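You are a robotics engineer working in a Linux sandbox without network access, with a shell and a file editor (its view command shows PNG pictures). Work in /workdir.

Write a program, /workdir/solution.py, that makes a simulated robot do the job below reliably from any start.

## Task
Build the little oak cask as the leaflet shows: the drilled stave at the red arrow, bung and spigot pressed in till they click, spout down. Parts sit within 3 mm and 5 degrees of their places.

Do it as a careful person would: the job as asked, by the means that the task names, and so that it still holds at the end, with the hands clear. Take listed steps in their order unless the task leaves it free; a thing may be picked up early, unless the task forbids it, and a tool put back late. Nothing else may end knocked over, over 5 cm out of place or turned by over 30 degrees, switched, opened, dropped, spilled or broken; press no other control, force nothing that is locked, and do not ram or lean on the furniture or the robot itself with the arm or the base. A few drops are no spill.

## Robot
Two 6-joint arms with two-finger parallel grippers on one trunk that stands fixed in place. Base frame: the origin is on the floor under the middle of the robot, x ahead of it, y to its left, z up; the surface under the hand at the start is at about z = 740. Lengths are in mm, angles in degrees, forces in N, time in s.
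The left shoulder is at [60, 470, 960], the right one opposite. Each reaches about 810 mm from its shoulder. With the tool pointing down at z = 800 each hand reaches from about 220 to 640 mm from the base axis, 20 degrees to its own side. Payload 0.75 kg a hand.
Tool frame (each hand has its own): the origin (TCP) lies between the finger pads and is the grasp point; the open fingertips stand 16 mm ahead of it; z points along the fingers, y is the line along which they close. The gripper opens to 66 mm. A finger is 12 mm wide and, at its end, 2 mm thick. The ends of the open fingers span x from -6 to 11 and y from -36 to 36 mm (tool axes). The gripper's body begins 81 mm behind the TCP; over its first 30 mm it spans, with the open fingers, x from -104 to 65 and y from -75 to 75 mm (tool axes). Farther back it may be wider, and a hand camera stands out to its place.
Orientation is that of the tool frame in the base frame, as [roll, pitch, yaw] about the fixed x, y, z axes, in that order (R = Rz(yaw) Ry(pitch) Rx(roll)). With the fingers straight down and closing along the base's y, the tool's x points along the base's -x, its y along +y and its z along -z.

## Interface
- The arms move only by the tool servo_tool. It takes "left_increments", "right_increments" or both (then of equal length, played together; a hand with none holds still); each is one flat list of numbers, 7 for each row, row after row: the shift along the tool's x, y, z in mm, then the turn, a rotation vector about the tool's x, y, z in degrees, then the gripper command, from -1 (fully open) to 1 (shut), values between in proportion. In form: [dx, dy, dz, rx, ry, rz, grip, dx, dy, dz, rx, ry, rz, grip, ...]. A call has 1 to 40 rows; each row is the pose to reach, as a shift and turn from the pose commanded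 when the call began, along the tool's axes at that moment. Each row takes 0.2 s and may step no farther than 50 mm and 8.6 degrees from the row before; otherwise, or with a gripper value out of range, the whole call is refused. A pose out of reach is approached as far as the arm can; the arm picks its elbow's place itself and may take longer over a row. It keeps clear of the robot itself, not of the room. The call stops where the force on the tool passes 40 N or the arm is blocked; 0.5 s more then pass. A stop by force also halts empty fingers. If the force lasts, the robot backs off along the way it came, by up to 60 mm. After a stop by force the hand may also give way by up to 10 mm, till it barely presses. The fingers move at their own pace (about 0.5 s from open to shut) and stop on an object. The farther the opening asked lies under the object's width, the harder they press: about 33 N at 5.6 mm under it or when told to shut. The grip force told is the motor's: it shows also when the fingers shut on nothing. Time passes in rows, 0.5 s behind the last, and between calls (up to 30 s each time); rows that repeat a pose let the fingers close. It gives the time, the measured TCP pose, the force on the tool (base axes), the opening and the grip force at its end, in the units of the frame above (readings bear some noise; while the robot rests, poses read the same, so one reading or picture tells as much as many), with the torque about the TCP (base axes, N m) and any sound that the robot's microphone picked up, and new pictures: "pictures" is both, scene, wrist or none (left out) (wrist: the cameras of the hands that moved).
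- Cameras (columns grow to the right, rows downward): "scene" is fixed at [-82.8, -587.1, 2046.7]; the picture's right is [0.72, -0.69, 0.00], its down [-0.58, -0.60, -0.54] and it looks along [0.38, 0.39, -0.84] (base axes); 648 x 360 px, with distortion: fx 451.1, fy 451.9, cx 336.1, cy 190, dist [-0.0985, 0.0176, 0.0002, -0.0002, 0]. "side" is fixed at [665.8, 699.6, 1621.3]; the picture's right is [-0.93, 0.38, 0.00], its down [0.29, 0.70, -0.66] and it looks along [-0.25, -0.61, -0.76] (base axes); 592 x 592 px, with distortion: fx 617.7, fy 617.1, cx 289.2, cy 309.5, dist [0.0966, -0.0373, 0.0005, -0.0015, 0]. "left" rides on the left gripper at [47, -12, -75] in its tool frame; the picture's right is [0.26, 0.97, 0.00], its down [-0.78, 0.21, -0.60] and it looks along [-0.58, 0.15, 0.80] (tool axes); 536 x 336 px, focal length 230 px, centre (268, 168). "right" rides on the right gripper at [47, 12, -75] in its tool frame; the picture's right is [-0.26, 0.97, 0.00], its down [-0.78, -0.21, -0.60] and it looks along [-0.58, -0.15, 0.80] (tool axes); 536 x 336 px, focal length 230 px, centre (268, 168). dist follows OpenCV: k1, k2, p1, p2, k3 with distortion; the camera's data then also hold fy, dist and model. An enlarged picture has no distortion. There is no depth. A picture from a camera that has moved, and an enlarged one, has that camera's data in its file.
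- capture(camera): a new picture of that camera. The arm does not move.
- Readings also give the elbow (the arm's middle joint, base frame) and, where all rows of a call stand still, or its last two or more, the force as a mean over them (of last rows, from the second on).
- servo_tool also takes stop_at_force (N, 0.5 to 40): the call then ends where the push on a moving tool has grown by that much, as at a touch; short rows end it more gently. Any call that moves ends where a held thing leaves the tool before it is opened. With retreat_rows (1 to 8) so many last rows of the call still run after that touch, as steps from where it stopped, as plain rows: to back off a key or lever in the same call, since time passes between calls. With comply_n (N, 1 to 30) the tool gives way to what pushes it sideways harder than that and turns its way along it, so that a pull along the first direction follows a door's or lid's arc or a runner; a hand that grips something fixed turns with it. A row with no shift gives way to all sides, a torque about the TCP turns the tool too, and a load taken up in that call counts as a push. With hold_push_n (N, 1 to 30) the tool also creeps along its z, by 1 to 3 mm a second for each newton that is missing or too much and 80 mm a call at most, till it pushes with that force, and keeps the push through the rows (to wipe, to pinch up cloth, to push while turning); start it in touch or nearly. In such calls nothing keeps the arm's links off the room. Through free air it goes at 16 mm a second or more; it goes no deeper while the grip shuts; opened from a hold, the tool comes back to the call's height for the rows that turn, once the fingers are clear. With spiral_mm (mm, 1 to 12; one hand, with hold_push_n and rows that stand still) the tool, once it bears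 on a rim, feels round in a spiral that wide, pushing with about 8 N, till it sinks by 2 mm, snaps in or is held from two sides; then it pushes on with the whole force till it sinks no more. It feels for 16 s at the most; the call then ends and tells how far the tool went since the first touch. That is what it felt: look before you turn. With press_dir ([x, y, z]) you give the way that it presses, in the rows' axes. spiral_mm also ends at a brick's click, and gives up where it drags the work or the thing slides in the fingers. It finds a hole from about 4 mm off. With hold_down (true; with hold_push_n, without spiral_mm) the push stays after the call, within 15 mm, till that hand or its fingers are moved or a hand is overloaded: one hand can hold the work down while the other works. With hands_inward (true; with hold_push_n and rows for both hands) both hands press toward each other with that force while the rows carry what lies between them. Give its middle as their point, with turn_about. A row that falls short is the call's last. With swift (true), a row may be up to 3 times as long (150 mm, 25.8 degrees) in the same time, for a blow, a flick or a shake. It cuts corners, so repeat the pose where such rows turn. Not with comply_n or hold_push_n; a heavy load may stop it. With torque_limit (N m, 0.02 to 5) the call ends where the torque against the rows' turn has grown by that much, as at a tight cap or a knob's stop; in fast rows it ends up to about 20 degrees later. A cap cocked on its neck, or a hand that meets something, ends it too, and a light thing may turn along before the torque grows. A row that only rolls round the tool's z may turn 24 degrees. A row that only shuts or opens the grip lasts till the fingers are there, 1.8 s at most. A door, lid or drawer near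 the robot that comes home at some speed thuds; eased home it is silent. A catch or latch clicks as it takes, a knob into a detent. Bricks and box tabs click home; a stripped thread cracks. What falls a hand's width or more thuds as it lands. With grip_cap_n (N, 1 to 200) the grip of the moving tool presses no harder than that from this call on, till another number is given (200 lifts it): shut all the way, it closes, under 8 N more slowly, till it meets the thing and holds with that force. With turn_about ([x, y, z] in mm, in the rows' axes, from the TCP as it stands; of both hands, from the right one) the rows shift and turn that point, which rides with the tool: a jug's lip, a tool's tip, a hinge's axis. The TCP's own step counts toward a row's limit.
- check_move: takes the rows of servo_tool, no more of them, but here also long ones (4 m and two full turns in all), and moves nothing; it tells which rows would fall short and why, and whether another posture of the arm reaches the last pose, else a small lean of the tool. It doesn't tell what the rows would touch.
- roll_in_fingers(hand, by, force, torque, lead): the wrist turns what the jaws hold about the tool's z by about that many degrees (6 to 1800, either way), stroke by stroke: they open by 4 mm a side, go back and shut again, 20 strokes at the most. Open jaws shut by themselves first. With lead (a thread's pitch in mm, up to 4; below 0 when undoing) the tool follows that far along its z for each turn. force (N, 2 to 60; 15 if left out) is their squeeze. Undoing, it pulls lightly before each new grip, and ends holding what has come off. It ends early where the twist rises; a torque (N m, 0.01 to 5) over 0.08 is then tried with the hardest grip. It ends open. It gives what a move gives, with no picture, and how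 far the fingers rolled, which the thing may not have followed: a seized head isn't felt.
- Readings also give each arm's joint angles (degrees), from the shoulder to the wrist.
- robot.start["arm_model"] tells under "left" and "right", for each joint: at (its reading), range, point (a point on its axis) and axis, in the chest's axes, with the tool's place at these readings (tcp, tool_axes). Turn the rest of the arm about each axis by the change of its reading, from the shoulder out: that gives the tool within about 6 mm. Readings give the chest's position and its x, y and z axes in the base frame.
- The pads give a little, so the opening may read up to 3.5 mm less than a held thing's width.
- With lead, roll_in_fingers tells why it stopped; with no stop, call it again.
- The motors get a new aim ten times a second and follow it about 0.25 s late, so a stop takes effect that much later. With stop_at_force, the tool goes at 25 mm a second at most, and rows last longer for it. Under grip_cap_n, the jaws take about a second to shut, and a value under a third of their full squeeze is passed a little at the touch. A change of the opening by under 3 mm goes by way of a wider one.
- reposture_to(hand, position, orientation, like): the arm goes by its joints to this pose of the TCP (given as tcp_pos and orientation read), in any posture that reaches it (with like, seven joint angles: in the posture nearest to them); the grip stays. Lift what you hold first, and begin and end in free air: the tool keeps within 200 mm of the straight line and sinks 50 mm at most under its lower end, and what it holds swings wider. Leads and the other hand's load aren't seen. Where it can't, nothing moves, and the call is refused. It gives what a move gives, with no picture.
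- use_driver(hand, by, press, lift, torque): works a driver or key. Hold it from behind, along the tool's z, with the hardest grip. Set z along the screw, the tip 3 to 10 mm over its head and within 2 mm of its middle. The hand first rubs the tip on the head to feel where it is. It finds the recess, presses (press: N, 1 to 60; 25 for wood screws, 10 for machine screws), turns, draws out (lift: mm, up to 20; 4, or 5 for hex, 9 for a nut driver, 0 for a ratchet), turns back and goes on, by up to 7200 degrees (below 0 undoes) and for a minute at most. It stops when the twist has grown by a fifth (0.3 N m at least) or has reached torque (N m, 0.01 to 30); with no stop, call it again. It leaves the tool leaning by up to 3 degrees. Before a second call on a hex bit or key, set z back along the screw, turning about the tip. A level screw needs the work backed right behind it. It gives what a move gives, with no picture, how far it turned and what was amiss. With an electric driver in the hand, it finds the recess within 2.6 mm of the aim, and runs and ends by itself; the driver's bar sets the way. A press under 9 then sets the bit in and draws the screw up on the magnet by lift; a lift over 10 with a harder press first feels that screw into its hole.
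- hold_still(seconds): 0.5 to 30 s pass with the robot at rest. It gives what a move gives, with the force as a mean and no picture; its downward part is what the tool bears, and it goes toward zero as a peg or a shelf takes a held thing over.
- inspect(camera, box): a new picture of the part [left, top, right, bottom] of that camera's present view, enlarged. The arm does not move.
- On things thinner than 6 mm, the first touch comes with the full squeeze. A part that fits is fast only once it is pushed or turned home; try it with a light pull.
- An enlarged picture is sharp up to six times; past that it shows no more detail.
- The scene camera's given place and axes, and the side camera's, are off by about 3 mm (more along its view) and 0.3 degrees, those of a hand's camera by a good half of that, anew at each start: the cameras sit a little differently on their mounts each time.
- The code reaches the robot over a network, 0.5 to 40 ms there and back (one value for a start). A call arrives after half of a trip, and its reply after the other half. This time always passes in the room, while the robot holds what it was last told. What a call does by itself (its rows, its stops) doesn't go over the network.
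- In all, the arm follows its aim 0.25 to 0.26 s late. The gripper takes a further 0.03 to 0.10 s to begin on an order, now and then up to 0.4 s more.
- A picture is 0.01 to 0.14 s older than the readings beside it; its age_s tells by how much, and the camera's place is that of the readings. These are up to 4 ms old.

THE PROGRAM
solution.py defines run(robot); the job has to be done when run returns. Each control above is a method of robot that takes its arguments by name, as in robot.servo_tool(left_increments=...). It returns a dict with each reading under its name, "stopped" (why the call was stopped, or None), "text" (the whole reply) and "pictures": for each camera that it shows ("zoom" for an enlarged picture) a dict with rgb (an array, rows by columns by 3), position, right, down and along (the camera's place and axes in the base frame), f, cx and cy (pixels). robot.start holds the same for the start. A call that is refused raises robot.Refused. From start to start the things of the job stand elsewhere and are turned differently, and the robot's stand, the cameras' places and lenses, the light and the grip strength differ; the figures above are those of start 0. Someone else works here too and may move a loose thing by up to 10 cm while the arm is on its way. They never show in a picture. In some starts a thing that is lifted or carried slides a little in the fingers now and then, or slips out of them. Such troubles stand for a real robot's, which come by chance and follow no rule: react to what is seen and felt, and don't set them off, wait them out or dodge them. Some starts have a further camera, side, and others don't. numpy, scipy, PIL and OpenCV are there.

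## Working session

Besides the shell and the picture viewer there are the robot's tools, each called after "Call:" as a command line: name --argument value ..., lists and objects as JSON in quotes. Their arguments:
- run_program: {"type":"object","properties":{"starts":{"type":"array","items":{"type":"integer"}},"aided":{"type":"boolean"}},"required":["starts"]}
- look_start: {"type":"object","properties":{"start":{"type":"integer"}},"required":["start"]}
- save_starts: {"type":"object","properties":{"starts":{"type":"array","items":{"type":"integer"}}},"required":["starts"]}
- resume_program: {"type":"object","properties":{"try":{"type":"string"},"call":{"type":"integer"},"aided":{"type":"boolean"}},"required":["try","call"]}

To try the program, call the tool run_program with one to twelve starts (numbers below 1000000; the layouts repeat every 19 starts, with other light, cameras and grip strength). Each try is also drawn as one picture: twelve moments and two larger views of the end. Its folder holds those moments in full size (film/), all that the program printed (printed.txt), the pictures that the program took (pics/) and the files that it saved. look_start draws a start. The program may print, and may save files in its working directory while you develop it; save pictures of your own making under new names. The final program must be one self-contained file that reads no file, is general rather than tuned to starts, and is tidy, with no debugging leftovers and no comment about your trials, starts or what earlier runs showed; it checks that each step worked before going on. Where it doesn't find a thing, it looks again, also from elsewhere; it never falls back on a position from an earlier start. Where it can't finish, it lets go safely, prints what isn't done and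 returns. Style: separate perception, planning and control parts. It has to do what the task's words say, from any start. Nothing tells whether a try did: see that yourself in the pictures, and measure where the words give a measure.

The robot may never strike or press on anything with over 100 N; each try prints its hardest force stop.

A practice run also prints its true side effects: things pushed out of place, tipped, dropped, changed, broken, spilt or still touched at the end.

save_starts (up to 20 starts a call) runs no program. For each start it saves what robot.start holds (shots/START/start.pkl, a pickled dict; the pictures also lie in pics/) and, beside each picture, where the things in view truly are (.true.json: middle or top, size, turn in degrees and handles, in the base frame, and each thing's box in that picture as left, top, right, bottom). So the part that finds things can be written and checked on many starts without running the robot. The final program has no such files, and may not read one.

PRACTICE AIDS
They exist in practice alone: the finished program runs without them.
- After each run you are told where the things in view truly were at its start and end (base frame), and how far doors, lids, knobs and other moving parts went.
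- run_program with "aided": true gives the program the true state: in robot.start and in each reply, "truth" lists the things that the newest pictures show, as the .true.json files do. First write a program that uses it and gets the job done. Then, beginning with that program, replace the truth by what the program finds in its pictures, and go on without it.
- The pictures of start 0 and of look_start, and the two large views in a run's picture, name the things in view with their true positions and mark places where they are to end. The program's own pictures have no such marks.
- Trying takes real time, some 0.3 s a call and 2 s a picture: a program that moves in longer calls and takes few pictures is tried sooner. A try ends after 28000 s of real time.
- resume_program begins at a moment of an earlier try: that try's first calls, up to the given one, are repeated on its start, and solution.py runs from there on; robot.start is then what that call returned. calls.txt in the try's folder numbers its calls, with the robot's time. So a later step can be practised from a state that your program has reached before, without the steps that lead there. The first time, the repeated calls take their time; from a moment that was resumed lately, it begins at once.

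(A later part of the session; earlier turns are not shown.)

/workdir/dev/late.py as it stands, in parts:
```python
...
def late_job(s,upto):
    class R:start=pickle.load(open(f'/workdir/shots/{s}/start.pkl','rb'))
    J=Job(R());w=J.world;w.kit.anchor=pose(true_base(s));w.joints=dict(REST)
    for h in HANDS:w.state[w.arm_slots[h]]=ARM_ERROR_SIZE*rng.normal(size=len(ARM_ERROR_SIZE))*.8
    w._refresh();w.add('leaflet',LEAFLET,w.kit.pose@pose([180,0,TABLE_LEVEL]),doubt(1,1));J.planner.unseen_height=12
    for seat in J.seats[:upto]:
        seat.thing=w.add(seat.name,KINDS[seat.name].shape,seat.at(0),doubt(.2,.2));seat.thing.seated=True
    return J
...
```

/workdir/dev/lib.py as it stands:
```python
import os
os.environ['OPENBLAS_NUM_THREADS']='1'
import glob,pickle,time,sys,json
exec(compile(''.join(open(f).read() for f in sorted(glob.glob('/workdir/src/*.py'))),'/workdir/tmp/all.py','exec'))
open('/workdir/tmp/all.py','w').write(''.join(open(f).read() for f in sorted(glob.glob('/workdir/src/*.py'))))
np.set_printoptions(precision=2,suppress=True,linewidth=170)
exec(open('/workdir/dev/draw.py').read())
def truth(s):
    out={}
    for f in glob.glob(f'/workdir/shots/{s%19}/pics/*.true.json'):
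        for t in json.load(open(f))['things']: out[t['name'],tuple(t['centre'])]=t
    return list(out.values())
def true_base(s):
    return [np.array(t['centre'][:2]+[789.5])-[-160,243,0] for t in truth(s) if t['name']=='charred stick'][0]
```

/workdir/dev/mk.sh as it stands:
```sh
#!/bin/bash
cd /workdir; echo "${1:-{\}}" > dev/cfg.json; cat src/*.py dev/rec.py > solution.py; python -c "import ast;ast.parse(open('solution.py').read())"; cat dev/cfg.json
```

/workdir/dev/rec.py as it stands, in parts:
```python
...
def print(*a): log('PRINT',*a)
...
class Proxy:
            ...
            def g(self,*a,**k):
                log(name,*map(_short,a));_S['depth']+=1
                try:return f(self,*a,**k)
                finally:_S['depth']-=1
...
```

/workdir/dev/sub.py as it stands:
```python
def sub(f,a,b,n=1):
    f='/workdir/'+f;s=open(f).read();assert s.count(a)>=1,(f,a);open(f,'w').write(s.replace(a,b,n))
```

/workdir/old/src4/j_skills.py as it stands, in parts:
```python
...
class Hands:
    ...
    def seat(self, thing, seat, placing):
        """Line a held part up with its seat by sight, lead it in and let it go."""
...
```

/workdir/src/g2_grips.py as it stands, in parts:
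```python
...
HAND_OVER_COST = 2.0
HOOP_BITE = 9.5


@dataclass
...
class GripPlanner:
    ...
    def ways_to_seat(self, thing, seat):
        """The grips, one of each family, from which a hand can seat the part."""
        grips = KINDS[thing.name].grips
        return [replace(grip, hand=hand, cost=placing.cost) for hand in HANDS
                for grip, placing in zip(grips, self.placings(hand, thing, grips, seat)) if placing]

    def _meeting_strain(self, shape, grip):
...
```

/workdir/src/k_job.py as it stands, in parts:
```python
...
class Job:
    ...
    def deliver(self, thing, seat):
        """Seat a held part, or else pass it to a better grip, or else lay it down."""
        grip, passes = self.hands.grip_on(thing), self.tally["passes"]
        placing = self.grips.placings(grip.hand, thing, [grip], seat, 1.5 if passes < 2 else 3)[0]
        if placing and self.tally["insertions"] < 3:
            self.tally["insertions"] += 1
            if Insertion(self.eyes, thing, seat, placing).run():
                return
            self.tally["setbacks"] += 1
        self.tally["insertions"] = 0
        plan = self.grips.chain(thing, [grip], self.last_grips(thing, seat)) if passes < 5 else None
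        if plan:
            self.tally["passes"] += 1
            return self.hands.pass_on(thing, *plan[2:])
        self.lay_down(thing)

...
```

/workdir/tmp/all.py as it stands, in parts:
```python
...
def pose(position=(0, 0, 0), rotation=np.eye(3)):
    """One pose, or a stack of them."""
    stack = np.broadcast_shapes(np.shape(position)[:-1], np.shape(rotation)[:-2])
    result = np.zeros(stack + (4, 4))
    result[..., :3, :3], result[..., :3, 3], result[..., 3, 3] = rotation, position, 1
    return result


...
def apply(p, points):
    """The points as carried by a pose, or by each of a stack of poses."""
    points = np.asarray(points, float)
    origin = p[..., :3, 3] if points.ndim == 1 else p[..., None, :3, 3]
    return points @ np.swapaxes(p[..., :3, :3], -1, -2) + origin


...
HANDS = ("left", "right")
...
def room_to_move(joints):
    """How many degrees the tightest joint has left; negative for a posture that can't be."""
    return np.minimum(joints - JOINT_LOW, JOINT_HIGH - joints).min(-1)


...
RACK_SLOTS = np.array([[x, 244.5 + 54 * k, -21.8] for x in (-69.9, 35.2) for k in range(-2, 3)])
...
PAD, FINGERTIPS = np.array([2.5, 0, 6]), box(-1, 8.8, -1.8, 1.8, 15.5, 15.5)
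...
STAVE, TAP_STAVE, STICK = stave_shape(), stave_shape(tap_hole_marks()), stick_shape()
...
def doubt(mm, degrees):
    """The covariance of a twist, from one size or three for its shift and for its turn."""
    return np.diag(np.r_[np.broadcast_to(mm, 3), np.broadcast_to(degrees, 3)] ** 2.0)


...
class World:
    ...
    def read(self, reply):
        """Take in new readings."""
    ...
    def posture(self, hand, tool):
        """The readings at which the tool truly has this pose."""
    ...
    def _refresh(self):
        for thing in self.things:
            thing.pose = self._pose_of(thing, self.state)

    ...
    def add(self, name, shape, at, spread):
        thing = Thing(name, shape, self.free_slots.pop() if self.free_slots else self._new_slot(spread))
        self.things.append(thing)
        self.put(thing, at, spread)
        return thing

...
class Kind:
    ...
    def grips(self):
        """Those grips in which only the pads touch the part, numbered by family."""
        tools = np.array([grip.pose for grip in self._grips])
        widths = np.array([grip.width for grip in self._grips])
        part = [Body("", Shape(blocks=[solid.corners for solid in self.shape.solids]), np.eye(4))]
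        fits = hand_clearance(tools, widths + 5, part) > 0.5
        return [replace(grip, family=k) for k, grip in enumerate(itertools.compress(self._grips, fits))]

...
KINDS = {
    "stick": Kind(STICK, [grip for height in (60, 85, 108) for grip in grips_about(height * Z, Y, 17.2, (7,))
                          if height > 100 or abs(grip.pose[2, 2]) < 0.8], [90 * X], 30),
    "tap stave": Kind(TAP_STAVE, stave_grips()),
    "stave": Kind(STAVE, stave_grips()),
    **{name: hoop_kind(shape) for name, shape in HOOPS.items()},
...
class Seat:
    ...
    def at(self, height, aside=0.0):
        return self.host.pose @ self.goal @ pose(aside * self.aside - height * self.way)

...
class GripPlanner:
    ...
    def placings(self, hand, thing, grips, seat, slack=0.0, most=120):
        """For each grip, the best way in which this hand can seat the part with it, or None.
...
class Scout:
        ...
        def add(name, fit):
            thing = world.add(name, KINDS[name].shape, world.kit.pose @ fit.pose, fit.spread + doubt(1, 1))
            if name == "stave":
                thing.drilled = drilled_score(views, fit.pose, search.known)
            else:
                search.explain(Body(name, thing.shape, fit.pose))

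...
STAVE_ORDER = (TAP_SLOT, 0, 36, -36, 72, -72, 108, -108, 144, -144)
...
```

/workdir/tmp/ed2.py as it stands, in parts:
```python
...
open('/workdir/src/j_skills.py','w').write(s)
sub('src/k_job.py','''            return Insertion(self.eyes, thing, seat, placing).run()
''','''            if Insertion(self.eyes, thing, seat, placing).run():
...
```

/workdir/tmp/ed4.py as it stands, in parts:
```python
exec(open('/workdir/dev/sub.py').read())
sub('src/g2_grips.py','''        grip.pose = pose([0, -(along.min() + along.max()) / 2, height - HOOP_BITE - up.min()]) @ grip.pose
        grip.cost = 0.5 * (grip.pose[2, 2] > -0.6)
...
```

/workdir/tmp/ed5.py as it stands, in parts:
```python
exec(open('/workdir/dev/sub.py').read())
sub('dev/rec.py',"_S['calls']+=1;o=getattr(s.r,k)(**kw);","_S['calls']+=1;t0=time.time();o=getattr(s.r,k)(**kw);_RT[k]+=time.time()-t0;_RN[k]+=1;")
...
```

```bash
cd /workdir && cat > tmp/slots.py <<'E'
import sys;A=sys.argv[1:];sys.argv=sys.argv[:1]
exec(open('/workdir/dev/late.py').read())
for s in map(int,A):
  print(s,true_base(s))
  for k in range(2,11):
    J=late_job(s,k);w=J.world;w.state[:46]=0;w._refresh()
    t=w.add('stave',STAVE,w.kit.pose@pose(RACK_SLOTS[0]),doubt(1,1));seat=J.seats[k];G=KINDS['stave'].grips
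    out=[]
    for h in HANDS:
        held=np.array([g.pose for g in G]);room=np.min([room_to_move(w.posture(h,seat.at(x)@held)) for x in (17,34,7)],0)
        P=J.grips.placings(h,t,G,seat)
        out+=[h,sum(p is not None for p in P),min([round(p.cost,1) for p in P if p],default=0),(room>3).sum()]
    print(' ',STAVE_ORDER[k-1],*out,flush=True)
E
timeout 280 python -u tmp/slots.py 14 > tmp/o1.txt 2>&1 & timeout 280 python -u tmp/slots.py 1 > tmp/o2.txt 2>&1; wait; cat tmp/o1.txt tmp/o2.txt
```

```text
14 [568.  -20.  789.5]
  0 left 1 4.0 12 right 1 3.7 29
  36 left 38 0.5 47 right 0 0 45
  -36 left 0 0 35 right 43 0.4 51
  72 left 36 0.4 56 right 0 0 43
  -72 left 0 0 18 right 42 0.4 75
  108 left 0 0 110 right 0 0 56
  -108 left 0 0 22 right 4 1.4 153
  144 left 0 0 74 right 2 2.7 27
  -144 left 1 2.7 17 right 0 0 71
1 [568.   30.  789.5]
  0 left 5 1.9 40 right 0 0 8
  36 left 41 0.4 52 right 0 0 26
  -36 left 0 0 50 right 37 0.5 43
  72 left 42 0.4 75 right 0 0 12
  -72 left 0 0 51 right 35 0.4 53
  108 left 4 1.3 163 right 0 0 15
  -108 left 4 1.8 61 right 0 0 94
  144 left 0 0 70 right 1 2.7 19
  -144 left 3 2.0 31 right 0 0 71
```

```bash
cd /workdir && cat > tmp/slots.py <<'E'
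import sys;A=sys.argv[1:];sys.argv=sys.argv[:1]
exec(open('/workdir/dev/late.py').read())
STAVE_ORDER=(180,0,36,-36,108,-108,72,-72,144,-144)
for s in map(int,A):
  print(s,true_base(s))
  for k in (5,6,7,8,9,10):
    J=late_job(s,k);w=J.world;w.state[:46]=0;w._refresh()
    t=w.add('stave',STAVE,w.kit.pose@pose(RACK_SLOTS[0]),doubt(1,1));seat=J.seats[k];G=KINDS['stave'].grips
    out=[]
    for slack in (0,1.5,3)[:1+2*(k>8)]:
     for h in HANDS:
        P=J.grips.placings(h,t,G,seat,slack)
        b=min([(p.cost,j) for j,p in enumerate(P) if p],default=None)
        out+=[h,sum(p is not None for p in P),*([round(b[0],1),f'w{G[b[1]].width:.0f} h{apply(G[b[1]].pose,PAD)[2]:.0f} s{P[b[1]].short}'] if b else [])]
     out+=['|']
    print(' ',STAVE_ORDER[k-1],*out,flush=True)
E
timeout 280 python -u tmp/slots.py 14 0 > tmp/o1.txt 2>&1 & timeout 280 python -u tmp/slots.py 1 15 > tmp/o2.txt 2>&1; wait; cat tmp/o1.txt tmp/o2.txt; python - <<'E'
exec(open('/workdir/dev/lib.py').read())
for s in range(19):print(s,true_base(s),end='; ')
E
```

```text
14 [568.  -20.  789.5]
  108 left 97 0.4 w36 h32 s0 right 0 |
  -108 left 0 right 114 0.4 w36 h32 s0 |
  72 left 2 2.4 w9 h142 s7 right 0 |
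  -72 left 0 right 5 1.6 w9 h142 s0 |
  144 left 0 right 2 2.7 w9 h142 s7 | left 0 right 3 2.1 w9 h142 s4 | left 3 3.4 w33 h144 s7 right 5 1.7 w9 h142 s4 |
  -144 left 1 2.7 w9 h142 s7 right 0 | left 1 2.1 w9 h142 s4 right 0 | left 2 1.7 w9 h142 s4 right 1 4.7 w33 h144 s7 |
0 [518.  -20.  789.5]
  108 left 104 0.4 w36 h32 s0 right 6 1.3 w9 h142 s0 |
  -108 left 0 right 134 0.4 w36 h32 s0 |
  72 left 5 1.5 w9 h142 s0 right 0 |
  -72 left 0 right 5 1.5 w9 h142 s0 |
  144 left 0 right 2 1.7 w9 h142 s0 | left 0 right 2 1.3 w9 h142 s0 | left 3 3.0 w33 h144 s7 right 2 0.9 w9 h142 s0 |
  -144 left 2 2.7 w9 h142 s7 right 0 | left 2 2.1 w9 h142 s4 right 0 | left 2 1.7 w9 h142 s4 right 3 3.0 w33 h144 s7 |
1 [568.   30.  789.5]
  108 left 111 0.4 w36 h32 s0 right 0 |
  -108 left 4 1.8 w9 h142 s0 right 96 0.4 w36 h32 s0 |
  72 left 5 1.6 w9 h142 s0 right 0 |
  -72 left 0 right 2 2.4 w9 h142 s7 |
  144 left 0 right 1 2.7 w9 h142 s7 | left 0 right 1 2.1 w9 h142 s4 | left 1 5.6 w33 h144 s7 right 2 1.7 w9 h142 s4 |
  -144 left 3 2.0 w9 h142 s0 right 0 | left 3 1.6 w9 h142 s0 right 0 | left 5 1.3 w9 h142 s0 right 3 3.3 w33 h144 s7 |
15 [568.   30.  789.5]
  108 left 111 0.4 w36 h32 s0 right 0 |
  -108 left 4 1.8 w9 h142 s0 right 96 0.4 w36 h32 s0 |
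  72 left 5 1.6 w9 h142 s0 right 0 |
  -72 left 0 right 2 2.4 w9 h142 s7 |
  144 left 0 right 1 2.7 w9 h142 s7 | left 0 right 1 2.1 w9 h142 s4 | left 1 5.6 w33 h144 s7 right 2 1.7 w9 h142 s4 |
  -144 left 3 2.0 w9 h142 s0 right 0 | left 3 1.6 w9 h142 s0 right 0 | left 5 1.3 w9 h142 s0 right 3 3.3 w33 h144 s7 |
0 [518.  -20.  789.5]; 1 [568.   30.  789.5]; 2 [518.   30.  789.5]; 3 [518.  -70.  789.5]; 4 [518.   30.  789.5]; 5 [518.   30.  789.5]; 6 [518.   80.  789.5]; 7 [518.  -70.  789.5]; 8 [518.   30.  789.5]; 9 [468.  -70.  789.5]; 10 [468.  -20.  789.5]; 11 [518.   30.  789.5]; 12 [518.   30.  789.5]; 13 [518.  -70.  789.5]; 14 [568.  -20.  789.5]; 15 [568.   30.  789.5]; 16 [518.   30.  789.5]; 17 [518.  -20.  789.5]; 18 [518.  -20.  789.5]; 
```

```bash
cd /workdir && sed -i 's/^STAVE_ORDER=.*/STAVE_ORDER=(180,0,36,-36,72,-72,108,-108,144,-144)/; s/for k in (5,6,7,8,9,10)/for k in (7,8)/; s/\[:1+2\*(k>8)\]//' tmp/slots.py; timeout 280 python -u tmp/slots.py 14 0 > tmp/o1.txt 2>&1 & timeout 280 python -u tmp/slots.py 1 6 3 > tmp/o2.txt 2>&1; wait; cat tmp/o1.txt tmp/o2.txt
```

```text
14 [568.  -20.  789.5]
  108 left 0 right 0 | left 1 5.0 w31 h142 s7 right 2 2.8 w9 h142 s7 | left 11 3.0 w33 h144 s7 right 4 2.4 w9 h142 s7 |
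  -108 left 0 right 4 1.4 w9 h142 s0 | left 0 right 6 1.0 w9 h142 s0 | left 1 4.6 w9 h142 s7 right 16 1.0 w9 h142 s0 |
0 [518.  -20.  789.5]
  108 left 4 1.7 w9 h142 s0 right 4 1.3 w9 h142 s0 | left 6 1.3 w9 h142 s0 right 5 0.9 w9 h142 s0 | left 16 1.3 w9 h142 s0 right 6 0.9 w9 h142 s0 |
  -108 left 0 right 7 0.7 w9 h135 s0 | left 1 2.8 w9 h142 s7 right 11 0.6 w9 h135 s0 | left 2 2.4 w9 h142 s7 right 22 0.6 w9 h135 s0 |
1 [568.   30.  789.5]
  108 left 4 1.3 w9 h142 s0 right 0 | left 6 0.9 w9 h142 s0 right 0 | left 17 0.9 w9 h142 s0 right 0 |
  -108 left 4 1.8 w9 h142 s0 right 0 | left 5 1.3 w9 h142 s0 right 1 5.1 w31 h142 s7 | left 6 1.3 w9 h142 s0 right 10 3.0 w33 h144 s7 |
6 [518.   80.  789.5]
  108 left 13 0.6 w9 h135 s0 right 0 | left 16 0.5 w12 h110 s0 right 0 | left 28 0.5 w12 h110 s0 right 0 |
  -108 left 7 0.7 w9 h135 s0 right 0 | left 8 0.6 w9 h135 s0 right 0 | left 9 0.6 w9 h135 s0 right 9 3.0 w33 h144 s7 |
3 [518.  -70.  789.5]
  108 left 0 right 7 0.7 w9 h135 s0 | left 0 right 8 0.6 w9 h135 s0 | left 9 3.0 w33 h144 s7 right 9 0.6 w9 h135 s0 |
  -108 left 0 right 13 0.6 w9 h135 s0 | left 0 right 16 0.5 w12 h110 s0 | left 0 right 27 0.5 w12 h110 s0 |
```

```bash
cd /workdir && python - <<'E'
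exec(open('dev/sub.py').read())
sub('src/g2_grips.py','''        """The grips, one of each family, from which a hand can seat the part."""
        grips = KINDS[thing.name].grips
        return [replace(grip, hand=hand, cost=placing.cost) for hand in HANDS
                for grip, placing in zip(grips, self.placings(hand, thing, grips, seat)) if placing]
''','''        """The grips, one of each family, from which a hand can seat the part; if need be, with slimmer margins."""
        grips = KINDS[thing.name].grips
        for slack in SLACKS:
            ways = [replace(grip, hand=hand, cost=placing.cost) for hand in HANDS
                    for grip, placing in zip(grips, self.placings(hand, thing, grips, seat, slack)) if placing]
            if len(ways) > 1:
                break
        return ways
''')
sub('src/g2_grips.py','HOOP_BITE = 9.5\n','HOOP_BITE = 9.5\nSLACKS = (0, 1.5, 3)\n')
sub('src/k_job.py','seat, 1.5 if passes < 2 else 3)[0]','seat, SLACKS[1 + (passes > 1)])[0]')
E
cp -r src old/src9_pre; dev/mk.sh '{"limit":6000}'; timeout 200 python -u dev/mock.py 14 7 2>&1 | cut -c1-200 | head -5; df -h . | tail -1
```

```text
{"limit":6000}
7 stave   grip left c0.0 f85 w15   grip right c2.8 f415 w9   insert right c2.5 s7.0 o22 tilt60 | True cpu 11 sim 61
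8 stave   grip left c0.2 f195 w34   grip right c1.4 f429 w9   insert right c0.7 s0.0 o22 tilt45 | True cpu 20 sim 82
9 stave   grip left c0.3 f168 w34   grip right c2.7 f417 w9   insert right c1.8 s4.0 o22 tilt45 | True cpu 12 sim 71
10 stave   grip left c0.2 f127 w36   grip right c4.7 f463 w33   grip left c0.0 f76 w15   grip right c4.7 f463 w33   insert right c4.1 s7.0 o45 tilt45 | True cpu 22 sim 90
11 iron hoop   grip right c0.4 f15 w3   insert right c1.4 s121.3 o16 tilt45 | True cpu 7 sim 39
/dev/vda        252G  3.8G   78G   5% /
```

Call:
run_program --starts '[19,20,21,22,23,26,28,32,33,34]'

```text
start 19: the program ran to its end; ended at 1717 s after 848 calls; force stops 0; side effects: none; picture: runs/022_start19/film.png
truly, at the start (base frame, mm): tap stave middle [447.0, 170.0, 836.0], turned -90.0 degrees; oak stave middle [474.0, 140.0, 776.0], turned -72.0 degrees; oak stave middle [507.0, 350.0, 758.0], turned -176.0 degrees; oak stave middle [672.0, 308.0, 755.0], turned -89.0 degrees; oak stave middle [552.0, 224.0, 836.0], turned -90.0 degrees; oak stave middle [628.0, 254.0, 763.0], turned 154.0 degrees; oak stave middle [639.0, 70.0, 753.0], turned 31.0 degrees; oak stave middle [397.0, 364.0, 756.0], turned 121.0 degrees; oak stave middle [412.0, 404.0, 764.0], turned -169.0 degrees; oak stave middle [460.0, 228.0, 774.0], turned 80.0 degrees; iron hoop middle [566.0, -406.0, 760.0], turned 19.0 degrees; steel hoop middle [359.0, -115.0, 758.0], turned 96.0 degrees; brass hoop middle [355.0, -335.0, 758.0], turned -30.0 degrees; charred stick middle [358.0, 223.0, 813.0], turned -90.0 degrees; cask lid middle [600.0, -199.0, 766.0], turned -16.0 degrees; cork bung middle [321.0, 145.0, 764.0], turned -43.0 degrees
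truly, at the end (base frame, mm): tap stave middle [465.0, -19.0, 858.0], turned -90.0 degrees; oak stave middle [561.0, 12.0, 858.0], turned 126.0 degrees; oak stave middle [535.0, -71.0, 858.0], turned 17.0 degrees; oak stave middle [475.0, -51.0, 858.0], turned -55.0 degrees; oak stave middle [572.0, -19.0, 858.0], turned 92.0 degrees; oak stave middle [475.0, 12.0, 858.0], turned -126.0 degrees; oak stave middle [502.0, -71.0, 858.0], turned -19.0 degrees; oak stave middle [502.0, 31.0, 858.0], turned -162.0 degrees; oak stave middle [534.0, 31.0, 858.0], turned 163.0 degrees; oak stave middle [561.0, -51.0, 858.0], turned 54.0 degrees; iron hoop middle [519.0, -20.0, 818.0], turned 22.0 degrees; steel hoop middle [519.0, -20.0, 872.0], turned 148.0 degrees; brass hoop middle [518.0, -19.0, 922.0], turned 43.0 degrees; charred stick middle [518.0, -19.0, 835.0], turned -57.0 degrees; cask lid middle [519.0, -19.0, 948.0], turned -15.0 degrees; cork bung middle [519.0, -19.0, 964.0], turned -144.0 degrees
seated 17 cpu 432

start 20: the program ran to its end; ended at 2131 s after 1001 calls; force stops 0; side effects: none; picture: runs/022_start20/film.png
truly, at the start (base frame, mm): tap stave middle [497.0, 220.0, 836.0], turned -90.0 degrees; oak stave middle [547.0, 223.0, 771.0], turned 178.0 degrees; oak stave middle [577.0, 464.0, 768.0], turned 139.0 degrees; oak stave middle [733.0, 326.0, 762.0], turned -88.0 degrees; oak stave middle [602.0, 274.0, 836.0], turned -90.0 degrees; oak stave middle [663.0, 299.0, 760.0], turned -141.0 degrees; oak stave middle [675.0, 240.0, 766.0], turned 164.0 degrees; oak stave middle [471.0, 536.0, 749.0], turned -5.0 degrees; oak stave middle [611.0, 449.0, 756.0], turned -79.0 degrees; oak stave middle [549.0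, 243.0, 756.0], turned -168.0 degrees; iron hoop middle [601.0, -386.0, 759.0], turned 52.0 degrees; steel hoop middle [403.0, -165.0, 758.0], turned -122.0 degrees; brass hoop middle [426.0, -365.0, 758.0], turned 6.0 degrees; charred stick middle [408.0, 273.0, 813.0], turned -90.0 degrees; cask lid middle [592.0, -197.0, 766.0], turned -59.0 degrees; cork bung middle [445.0, 217.0, 764.0], turned -34.0 degrees
truly, at the end (base frame, mm): tap stave middle [514.0, 31.0, 858.0], turned -90.0 degrees; oak stave middle [611.0, 62.0, 858.0], turned 126.0 degrees; oak stave middle [611.0, -1.0, 858.0], turned 54.0 degrees; oak stave middle [551.0, -20.0, 858.0], turned -19.0 degrees; oak stave middle [621.0, 31.0, 858.0], turned 90.0 degrees; oak stave middle [525.0, 62.0, 858.0], turned -126.0 degrees; oak stave middle [525.0, -1.0, 858.0], turned -54.0 degrees; oak stave middle [584.0, -20.0, 858.0], turned 18.0 degrees; oak stave middle [584.0, 81.0, 858.0], turned 161.0 degrees; oak stave middle [551.0, 81.0, 858.0], turned -162.0 degrees; iron hoop middle [567.0, 31.0, 818.0], turned 76.0 degrees; steel hoop middle [567.0, 30.0, 872.0], turned -22.0 degrees; brass hoop middle [568.0, 30.0, 922.0], turned 94.0 degrees; charred stick middle [568.0, 30.0, 835.0], turned -168.0 degrees; cask lid middle [569.0, 31.0, 948.0], turned -64.0 degrees; cork bung middle [569.0, 31.0, 964.0], turned -95.0 degrees
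seated 17 cpu 503

start 21: the program ran to its end; ended at 1809 s after 886 calls; force stops 0; side effects: none; picture: runs/022_start21/film.png
truly, at the start (base frame, mm): tap stave middle [447.0, 220.0, 836.0], turned -90.0 degrees; oak stave middle [401.0, 135.0, 756.0], turned -176.0 degrees; oak stave middle [614.0, 399.0, 768.0], turned -82.0 degrees; oak stave middle [606.0, 324.0, 756.0], turned -174.0 degrees; oak stave middle [500.0, 279.0, 756.0], turned 11.0 degrees; oak stave middle [667.0, 259.0, 755.0], turned -45.0 degrees; oak stave middle [637.0, 111.0, 757.0], turned -151.0 degrees; oak stave middle [446.0, 529.0, 749.0], turned 6.0 degrees; oak stave middle [447.0, 328.0, 836.0], turned -90.0 degrees; oak stave middle [352.0, 379.0, 758.0], turned 32.0 degrees; iron hoop middle [640.0, -321.0, 758.0], turned -70.0 degrees; steel hoop middle [401.0, -150.0, 758.0], turned -90.0 degrees; brass hoop middle [369.0, -300.0, 758.0], turned -13.0 degrees; charred stick middle [358.0, 273.0, 813.0], turned -90.0 degrees; cask lid middle [551.0, -145.0, 766.0], turned -90.0 degrees; cork bung middle [298.0, 231.0, 754.0], turned 41.0 degrees
truly, at the end (base frame, mm): tap stave middle [464.0, 30.0, 858.0], turned -90.0 degrees; oak stave middle [502.0, 81.0, 858.0], turned -163.0 degrees; oak stave middle [561.0, 62.0, 858.0], turned 127.0 degrees; oak stave middle [502.0, -20.0, 858.0], turned -18.0 degrees; oak stave middle [475.0, -1.0, 858.0], turned -55.0 degrees; oak stave middle [475.0, 62.0, 858.0], turned -126.0 degrees; oak stave middle [534.0, 81.0, 858.0], turned 161.0 degrees; oak stave middle [535.0, -20.0, 858.0], turned 17.0 degrees; oak stave middle [572.0, 30.0, 858.0], turned 90.0 degrees; oak stave middle [561.0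, -1.0, 858.0], turned 54.0 degrees; iron hoop middle [519.0, 30.0, 818.0], turned -22.0 degrees; steel hoop middle [517.0, 30.0, 872.0], turned -113.0 degrees; brass hoop middle [518.0, 30.0, 922.0], turned -143.0 degrees; charred stick middle [518.0, 30.0, 835.0], turned 151.0 degrees; cask lid middle [519.0, 31.0, 948.0], turned -86.0 degrees; cork bung middle [519.0, 31.0, 964.0], turned 16.0 degrees
seated 17 cpu 488

start 22: the program ran to its end; ended at 2198 s after 1068 calls; force stops 0; side effects: none; picture: runs/022_start22/film.png
truly, at the start (base frame, mm): tap stave middle [447.0, 120.0, 836.0], turned -90.0 degrees; oak stave middle [445.0, 20.0, 766.0], turned -88.0 degrees; oak stave middle [600.0, 325.0, 756.0], turned 38.0 degrees; oak stave middle [552.0, 228.0, 836.0], turned -90.0 degrees; oak stave middle [491.0, 257.0, 756.0], turned -172.0 degrees; oak stave middle [500.0, 197.0, 773.0], turned -169.0 degrees; oak stave middle [645.0, 87.0, 789.0], turned 103.0 degrees; oak stave middle [405.0, 393.0, 746.0], turned 117.0 degrees; oak stave middle [403.0, 348.0, 754.0], turned 118.0 degrees; oak stave middle [447.0, 174.0, 836.0], turned -90.0 degrees; iron hoop middle [548.0, -435.0, 760.0], turned 79.0 degrees; steel hoop middle [359.0, -235.0, 758.0], turned 86.0 degrees; brass hoop middle [339.0, -442.0, 756.0], turned -22.0 degrees; charred stick middle [358.0, 173.0, 813.0], turned -90.0 degrees; cask lid middle [554.0, -257.0, 766.0], turned -176.0 degrees; cork bung middle [358.0, 117.0, 771.0], turned -90.0 degrees
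truly, at the end (base frame, mm): tap stave middle [464.0, -70.0, 858.0], turned -90.0 degrees; oak stave middle [475.0, -39.0, 858.0], turned -126.0 degrees; oak stave middle [534.0, -20.0, 858.0], turned 162.0 degrees; oak stave middle [561.0, -39.0, 858.0], turned 126.0 degrees; oak stave middle [501.0, -20.0, 858.0], turned -161.0 degrees; oak stave middle [561.0, -102.0, 858.0], turned 55.0 degrees; oak stave middle [474.0, -102.0, 858.0], turned -54.0 degrees; oak stave middle [535.0, -121.0, 858.0], turned 19.0 degrees; oak stave middle [502.0, -121.0, 858.0], turned -17.0 degrees; oak stave middle [571.0, -70.0, 858.0], turned 90.0 degrees; iron hoop middle [518.0, -71.0, 818.0], turned 135.0 degrees; steel hoop middle [517.0, -71.0, 872.0], turned 52.0 degrees; brass hoop middle [518.0, -71.0, 922.0], turned 156.0 degrees; charred stick middle [518.0, -70.0, 835.0], turned -137.0 degrees; cask lid middle [519.0, -71.0, 948.0], turned -170.0 degrees; cork bung middle [519.0, -71.0, 964.0], turned -87.0 degrees
seated 17 cpu 576

start 23: the program ran to its end; ended at 932 s after 419 calls; force stops 0; side effects: cask stave is still touched; picture: runs/022_start23/film.png
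truly, at the start (base frame, mm): tap stave middle [447.0, 220.0, 836.0], turned -90.0 degrees; oak stave middle [570.0, 229.0, 776.0], turned -71.0 degrees; oak stave middle [634.0, 492.0, 746.0], turned 89.0 degrees; oak stave middle [643.0, 478.0, 759.0], turned -179.0 degrees; oak stave middle [602.0, 372.0, 758.0], turned 15.0 degrees; oak stave middle [656.0, 313.0, 749.0], turned 5.0 degrees; oak stave middle [649.0, 161.0, 780.0], turned -85.0 degrees; oak stave middle [331.0, 470.0, 748.0], turned 81.0 degrees; oak stave middle [580.0, 336.0, 773.0], turned 80.0 degrees; oak stave middle [487.0, 362.0, 767.0], turned -178.0 degrees; iron hoop middle [610.0, -334.0, 758.0], turned 124.0 degrees; steel hoop middle [401.0, -150.0, 758.0], turned -90.0 degrees; brass hoop middle [338.0, -349.0, 756.0], turned -123.0 degrees; charred stick middle [358.0, 273.0, 813.0], turned -90.0 degrees; cask lid middle [582.0, -143.0, 766.0], turned -3.0 degrees; cork bung middle [381.0, 166.0, 762.0], turned -28.0 degrees
truly, at the end (base frame, mm): tap stave middle [464.0, 31.0, 858.0], turned -90.0 degrees; oak stave middle [561.0, 61.0, 858.0], turned 125.0 degrees; oak stave middle [634.0, 492.0, 746.0], turned 89.0 degrees; oak stave middle [643.0, 478.0, 759.0], turned -179.0 degrees; oak stave middle [602.0, 372.0, 758.0], turned 15.0 degrees; oak stave middle [656.0, 313.0, 749.0], turned 5.0 degrees; oak stave middle [572.0, 30.0, 858.0], turned 90.0 degrees; oak stave middle [331.0, 470.0, 748.0], turned 81.0 degrees; oak stave middle [551.0, -6.0, 834.0], turned 19.0 degrees; oak stave middle [500.0, 362.0, 756.0], turned 178.0 degrees; iron hoop middle [610.0, -335.0, 758.0], turned 124.0 degrees; steel hoop middle [401.0, -150.0, 758.0], turned -90.0 degrees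; brass hoop middle [338.0, -349.0, 756.0], turned -123.0 degrees; charred stick middle [510.0, 31.0, 835.0], turned -35.0 degrees; cask lid middle [582.0, -143.0, 766.0], turned -3.0 degrees; cork bung middle [381.0, 166.0, 763.0], turned -29.0 degrees
seated 4 cpu 304

start 26: the program ran to its end; ended at 3120 s after 1409 calls; force stops 0; side effects: none; picture: runs/022_start26/film.png
truly, at the start (base frame, mm): tap stave middle [447.0, 120.0, 836.0], turned -90.0 degrees; oak stave middle [386.0, 65.0, 763.0], turned 153.0 degrees; oak stave middle [697.0, 307.0, 748.0], turned 112.0 degrees; oak stave middle [701.0, 288.0, 762.0], turned -9.0 degrees; oak stave middle [552.0, 174.0, 836.0], turned -90.0 degrees; oak stave middle [611.0, 113.0, 756.0], turned -165.0 degrees; oak stave middle [569.0, 96.0, 776.0], turned -55.0 degrees; oak stave middle [397.0, 266.0, 756.0], turned -169.0 degrees; oak stave middle [447.0, 228.0, 836.0], turned -90.0 degrees; oak stave middle [544.0, 275.0, 776.0], turned -32.0 degrees; iron hoop middle [624.0, -394.0, 760.0], turned -100.0 degrees; steel hoop middle [343.0, -217.0, 758.0], turned -109.0 degrees; brass hoop middle [372.0, -466.0, 758.0], turned -69.0 degrees; charred stick middle [358.0, 173.0, 813.0], turned -90.0 degrees; cask lid middle [551.0, -245.0, 766.0], turned -90.0 degrees; cork bung middle [297.0, 91.0, 754.0], turned 29.0 degrees
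truly, at the end (base frame, mm): tap stave middle [464.0, -70.0, 858.0], turned -90.0 degrees; oak stave middle [535.0, -121.0, 858.0], turned 18.0 degrees; oak stave middle [501.0, -121.0, 858.0], turned -18.0 degrees; oak stave middle [740.0, 254.0, 749.0], turned -58.0 degrees; oak stave middle [561.0, -38.0, 858.0], turned 127.0 degrees; oak stave middle [503.0, -410.0, 758.0], turned 172.0 degrees; oak stave middle [561.0, -101.0, 858.0], turned 53.0 degrees; oak stave middle [501.0, -20.0, 858.0], turned -162.0 degrees; oak stave middle [571.0, -70.0, 858.0], turned 90.0 degrees; oak stave middle [534.0, -19.0, 858.0], turned 162.0 degrees; iron hoop middle [624.0, -394.0, 760.0], turned -100.0 degrees; steel hoop middle [343.0, -217.0, 758.0], turned -109.0 degrees; brass hoop middle [372.0, -466.0, 758.0], turned -69.0 degrees; charred stick middle [518.0, -70.0, 835.0], turned -65.0 degrees; cask lid middle [551.0, -245.0, 766.0], turned -90.0 degrees; cork bung middle [297.0, 91.0, 754.0], turned 29.0 degrees
seated 9 cpu 795

start 28: the program ran to its end; ended at 1480 s after 734 calls; force stops 0; side effects: none; picture: runs/022_start28/film.png
truly, at the start (base frame, mm): tap stave middle [397.0, 120.0, 836.0], turned -90.0 degrees; oak stave middle [471.0, 142.0, 773.0], turned 134.0 degrees; oak stave middle [380.0, 369.0, 763.0], turned 132.0 degrees; oak stave middle [558.0, 228.0, 756.0], turned -173.0 degrees; oak stave middle [654.0, 133.0, 772.0], turned -105.0 degrees; oak stave middle [502.0, 120.0, 836.0], turned -90.0 degrees; oak stave middle [652.0, 41.0, 769.0], turned -50.0 degrees; oak stave middle [367.0, 379.0, 746.0], turned -88.0 degrees; oak stave middle [365.0, 276.0, 774.0], turned 108.0 degrees; oak stave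 middle [397.0, 174.0, 836.0], turned -90.0 degrees; iron hoop middle [548.0, -441.0, 759.0], turned 82.0 degrees; steel hoop middle [323.0, -265.0, 758.0], turned -86.0 degrees; brass hoop middle [340.0, -488.0, 757.0], turned -142.0 degrees; charred stick middle [308.0, 173.0, 813.0], turned -90.0 degrees; cask lid middle [522.0, -253.0, 766.0], turned 138.0 degrees; cork bung middle [308.0, 117.0, 771.0], turned -90.0 degrees
truly, at the end (base frame, mm): tap stave middle [414.0, -70.0, 858.0], turned -90.0 degrees; oak stave middle [485.0, -19.0, 858.0], turned 161.0 degrees; oak stave middle [452.0, -19.0, 858.0], turned -162.0 degrees; oak stave middle [451.0, -121.0, 858.0], turned -18.0 degrees; oak stave middle [484.0, -121.0, 858.0], turned 18.0 degrees; oak stave middle [511.0, -39.0, 858.0], turned 126.0 degrees; oak stave middle [648.0, 50.0, 749.0], turned -33.0 degrees; oak stave middle [425.0, -38.0, 858.0], turned -125.0 degrees; oak stave middle [511.0, -102.0, 858.0], turned 54.0 degrees; oak stave middle [521.0, -70.0, 858.0], turned 90.0 degrees; iron hoop middle [548.0, -441.0, 759.0], turned 82.0 degrees; steel hoop middle [323.0, -265.0, 758.0], turned -86.0 degrees; brass hoop middle [340.0, -488.0, 757.0], turned -142.0 degrees; charred stick middle [468.0, -70.0, 835.0], turned -21.0 degrees; cask lid middle [522.0, -253.0, 766.0], turned 138.0 degrees; cork bung middle [308.0, 117.0, 771.0], turned -90.0 degrees
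seated 10 cpu 347

start 32: the program ran to its end; ended at 603 s after 256 calls; force stops 0; side effects: none; picture: runs/022_start32/film.png
truly, at the start (base frame, mm): tap stave middle [453.0, 120.0, 836.0], turned -90.0 degrees; oak stave middle [401.0, 131.0, 756.0], turned 176.0 degrees; oak stave middle [723.0, 296.0, 749.0], turned -64.0 degrees; oak stave middle [616.0, 201.0, 756.0], turned -173.0 degrees; oak stave middle [552.0, 174.0, 836.0], turned -90.0 degrees; oak stave middle [679.0, 127.0, 762.0], turned -85.0 degrees; oak stave middle [581.0, 129.0, 766.0], turned 0.0 degrees; oak stave middle [440.0, 349.0, 753.0], turned -112.0 degrees; oak stave middle [447.0, 228.0, 836.0], turned -90.0 degrees; oak stave middle [498.0, 140.0, 756.0], turned -173.0 degrees; iron hoop middle [584.0, -418.0, 760.0], turned -75.0 degrees; steel hoop middle [367.0, -238.0, 758.0], turned -78.0 degrees; brass hoop middle [386.0, -469.0, 758.0], turned -139.0 degrees; charred stick middle [358.0, 173.0, 813.0], turned -90.0 degrees; cask lid middle [592.0, -257.0, 766.0], turned 175.0 degrees; cork bung middle [293.0, 113.0, 754.0], turned -179.0 degrees
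truly, at the end (base frame, mm): tap stave middle [464.0, -70.0, 858.0], turned -90.0 degrees; oak stave middle [401.0, 131.0, 756.0], turned 176.0 degrees; oak stave middle [723.0, 296.0, 749.0], turned -64.0 degrees; oak stave middle [616.0, 201.0, 756.0], turned -173.0 degrees; oak stave middle [552.0, 174.0, 836.0], turned -90.0 degrees; oak stave middle [679.0, 127.0, 762.0], turned -85.0 degrees; oak stave middle [581.0, 129.0, 766.0], turned 0.0 degrees; oak stave middle [440.0, 349.0, 753.0], turned -112.0 degrees; oak stave middle [445.0, 278.0, 774.0], turned -104.0 degrees; oak stave middle [498.0, 140.0, 756.0], turned -173.0 degrees; iron hoop middle [584.0, -418.0, 760.0], turned -75.0 degrees; steel hoop middle [367.0, -238.0, 758.0], turned -78.0 degrees; brass hoop middle [386.0, -469.0, 758.0], turned -139.0 degrees; charred stick middle [519.0, -69.0, 835.0], turned -73.0 degrees; cask lid middle [592.0, -257.0, 766.0], turned 175.0 degrees; cork bung middle [293.0, 113.0, 754.0], turned -179.0 degrees
seated 2 cpu 203

start 33: the program ran to its end; ended at 2678 s after 1187 calls; force stops 0; side effects: none; picture: runs/022_start33/film.png
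truly, at the start (base frame, mm): tap stave middle [505.0, 179.0, 838.0], turned -90.0 degrees; oak stave middle [475.0, 125.0, 784.0], turned -38.0 degrees; oak stave middle [555.0, 306.0, 756.0], turned -174.0 degrees; oak stave middle [689.0, 404.0, 749.0], turned 41.0 degrees; oak stave middle [673.0, 196.0, 756.0], turned -167.0 degrees; oak stave middle [537.0, 147.0, 756.0], turned -179.0 degrees; oak stave middle [602.0, 116.0, 836.0], turned -90.0 degrees; oak stave middle [440.0, 433.0, 755.0], turned 12.0 degrees; oak stave middle [526.0, 270.0, 773.0], turned 83.0 degrees; oak stave middle [497.0, 224.0, 836.0], turned -90.0 degrees; iron hoop middle [640.0, -408.0, 758.0], turned -68.0 degrees; steel hoop middle [391.0, -139.0, 758.0], turned -71.0 degrees; brass hoop middle [424.0, -371.0, 758.0], turned -30.0 degrees; charred stick middle [408.0, 223.0, 813.0], turned -90.0 degrees; cask lid middle [567.0, -182.0, 766.0], turned -103.0 degrees; cork bung middle [374.0, 130.0, 763.0], turned -65.0 degrees
truly, at the end (base frame, mm): tap stave middle [513.0, -20.0, 858.0], turned -88.0 degrees; oak stave middle [610.0, -51.0, 858.0], turned 56.0 degrees; oak stave middle [584.0, -70.0, 858.0], turned 19.0 degrees; oak stave middle [550.0, -70.0, 858.0], turned -18.0 degrees; oak stave middle [695.0, 264.0, 746.0], turned 180.0 degrees; oak stave middle [524.0, 12.0, 858.0], turned -124.0 degrees; oak stave middle [610.0, 12.0, 858.0], turned 126.0 degrees; oak stave middle [550.0, 31.0, 858.0], turned -162.0 degrees; oak stave middle [584.0, 32.0, 858.0], turned 162.0 degrees; oak stave middle [621.0, -19.0, 858.0], turned 90.0 degrees; iron hoop middle [641.0, -407.0, 758.0], turned -68.0 degrees; steel hoop middle [390.0, -139.0, 758.0], turned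 -70.0 degrees; brass hoop middle [424.0, -371.0, 758.0], turned -30.0 degrees; charred stick middle [567.0, -19.0, 835.0], turned -160.0 degrees; cask lid middle [566.0, -181.0, 766.0], turned -103.0 degrees; cork bung middle [373.0, 130.0, 763.0], turned -65.0 degrees
seated 10 cpu 694

start 34: the program ran to its end; ended at 2331 s after 1033 calls; force stops 0; side effects: none; picture: runs/022_start34/film.png
truly, at the start (base frame, mm): tap stave middle [497.0, 220.0, 836.0], turned -90.0 degrees; oak stave middle [547.0, 237.0, 758.0], turned 10.0 degrees; oak stave middle [605.0, 434.0, 756.0], turned -89.0 degrees; oak stave middle [653.0, 431.0, 775.0], turned -11.0 degrees; oak stave middle [602.0, 274.0, 836.0], turned -90.0 degrees; oak stave middle [674.0, 257.0, 756.0], turned 170.0 degrees; oak stave middle [602.0, 166.0, 836.0], turned -90.0 degrees; oak stave middle [584.0, 434.0, 772.0], turned -39.0 degrees; oak stave middle [449.0, 320.0, 756.0], turned 179.0 degrees; oak stave middle [599.0, 337.0, 776.0], turned -94.0 degrees; iron hoop middle [661.0, -283.0, 760.0], turned -7.0 degrees; steel hoop middle [451.0, -150.0, 758.0], turned -90.0 degrees; brass hoop middle [451.0, -350.0, 758.0], turned 73.0 degrees; charred stick middle [408.0, 273.0, 813.0], turned -90.0 degrees; cask lid middle [601.0, -145.0, 766.0], turned -90.0 degrees; cork bung middle [408.0, 217.0, 771.0], turned -90.0 degrees
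truly, at the end (base frame, mm): tap stave middle [512.0, 30.0, 858.0], turned -90.0 degrees; oak stave middle [549.0, 81.0, 858.0], turned -161.0 degrees; oak stave middle [521.0, 62.0, 858.0], turned -126.0 degrees; oak stave middle [581.0, 82.0, 858.0], turned 162.0 degrees; oak stave middle [608.0, 62.0, 858.0], turned 126.0 degrees; oak stave middle [693.0, 254.0, 746.0], turned -179.0 degrees; oak stave middle [619.0, 31.0, 858.0], turned 88.0 degrees; oak stave middle [582.0, -21.0, 858.0], turned 18.0 degrees; oak stave middle [549.0, -20.0, 858.0], turned -18.0 degrees; oak stave middle [609.0, -1.0, 858.0], turned 52.0 degrees; iron hoop middle [660.0, -282.0, 760.0], turned -6.0 degrees; steel hoop middle [449.0, -150.0, 758.0], turned -90.0 degrees; brass hoop middle [450.0, -350.0, 758.0], turned 73.0 degrees; charred stick middle [565.0, 30.0, 835.0], turned 145.0 degrees; cask lid middle [599.0, -144.0, 766.0], turned -90.0 degrees; cork bung middle [404.0, 216.0, 771.0], turned -87.0 degrees
seated 10 cpu 571
```

```bash
cd /workdir; for s in 19 20 21 22 23 26 28 32 33 34; do echo "== $s"; grep -E "PRINT|END|Traceback" runs/022_start$s/log.txt | cut -c1-130 | awk '{k=$0; sub(/^ *[0-9]+ +[0-9.]+ +[0-9]+ +/,"",k); if(k!=p){print} p=k}' | head -30; done
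```

```text
== 19
 418  876.3   212  PRINT Setback: the stave has shifted.
 848 1717.0   432  END 247 MB 3500 s {'capture': (184, 255), 'reposture_to': (2, 2), 'servo_tool': (423, 2205), 'inspect': (239, 4
== 20
 525 1125.5   297  PRINT Setback: a pose is out of the right arm's reach.
 677 1437.1   353  PRINT Setback: the stave isn't where it was.
1001 2131.4   503  END 258 MB 3979 s {'capture': (233, 305), 'reposture_to': (2, 2), 'servo_tool': (515, 2559), 'inspect': (251, 4
== 21
 464  987.5   282  PRINT Setback: the stave has slipped out.
 886 1809.0   488  END 255 MB 3561 s {'capture': (190, 259), 'reposture_to': (3, 3), 'servo_tool': (444, 2188), 'inspect': (249, 4
== 22
  85  238.5    66  PRINT Setback: the stick has slid in the fingers.
 451  926.2   227  PRINT Setback: the stave isn't where it was.
 884 1823.2   467  PRINT Setback: the steel hoop has slipped out.
1068 2197.7   576  END 281 MB 4361 s {'capture': (242, 313), 'reposture_to': (3, 3), 'servo_tool': (545, 2819), 'inspect': (278, 4
== 23
 368  727.7   179  PRINT Setback: the stave isn't where it was.
 395  814.3   216  PRINT Setback: no way for the right arm.
 419  932.1   304  END 317 MB 1909 s {'capture': (86, 122), 'reposture_to': (2, 2), 'servo_tool': (218, 1112), 'inspect': (113, 18
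== 26
 151  337.1    91  PRINT Setback: the stave can be neither gripped nor dragged.
 599 1288.1   313  PRINT Setback: the stave has slipped out.
 998 2182.8   535  PRINT Setback: the stave isn't where it was.
1409 3120.1   795  END 286 MB 5528 s {'capture': (348, 440), 'reposture_to': (3, 3), 'servo_tool': (795, 3649), 'inspect': (263, 4
== 28
 627 1271.5   300  PRINT Setback: the stave can be neither gripped nor dragged.
 734 1479.8   347  END 253 MB 2757 s {'capture': (183, 248), 'reposture_to': (2, 2), 'servo_tool': (384, 1723), 'inspect': (165, 2
== 32
 165  365.4    96  PRINT Setback: the stave can be neither gripped nor dragged.
 256  603.4   203  END 323 MB 1180 s {'capture': (62, 92), 'reposture_to': (2, 2), 'servo_tool': (113, 631), 'inspect': (79, 137)}
== 33
  82  199.5    55  PRINT Setback: the stick has slid in the fingers.
 319  687.4   156  PRINT Setback: the stave has slipped out.
1002 2112.2   515  PRINT Setback: the stave isn't where it was.
1059 2278.8   566  PRINT Setback: the stave isn't to be seen.
1088 2384.5   605  PRINT Setback: the stave wasn't gripped as planned.
1126 2470.0   622  PRINT Setback: the stave has shifted.
1131 2493.5   631  PRINT Setback: the stave isn't to be seen.
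1186 2673.8   694  PRINT Setback: the stave wasn't gripped as planned.
1187 2677.8   694  END 242 MB 4885 s {'capture': (295, 382), 'reposture_to': (3, 3), 'servo_tool': (644, 3217), 'inspect': (245, 3
== 34
 587 1187.1   286  PRINT Setback: the stave isn't where it was.
 607 1251.6   304  PRINT Setback: the stave has shifted.
 625 1299.4   317  PRINT Setback: the stave isn't where it was.
 722 1524.0   351  PRINT Setback: the stave wasn't gripped as planned.
 779 1658.5   371  PRINT Setback: the stave isn't where it was.
 840 1797.4   412  PRINT Setback: the stave isn't to be seen.
 851 1829.7   429  PRINT Setback: the stave has shifted.
 892 1938.7   454  PRINT Setback: the stave isn't to be seen.
 911 2021.1   483  PRINT Setback: the stave has shifted.
 946 2099.5   503  PRINT Setback: the stave wasn't gripped as planned.
1032 2326.4   571  PRINT Setback: the stave has shifted.
1033 2330.9   571  END 282 MB 4065 s {'capture': (271, 353), 'reposture_to': (2, 2), 'servo_tool': (545, 2567), 'inspect': (215, 3
```

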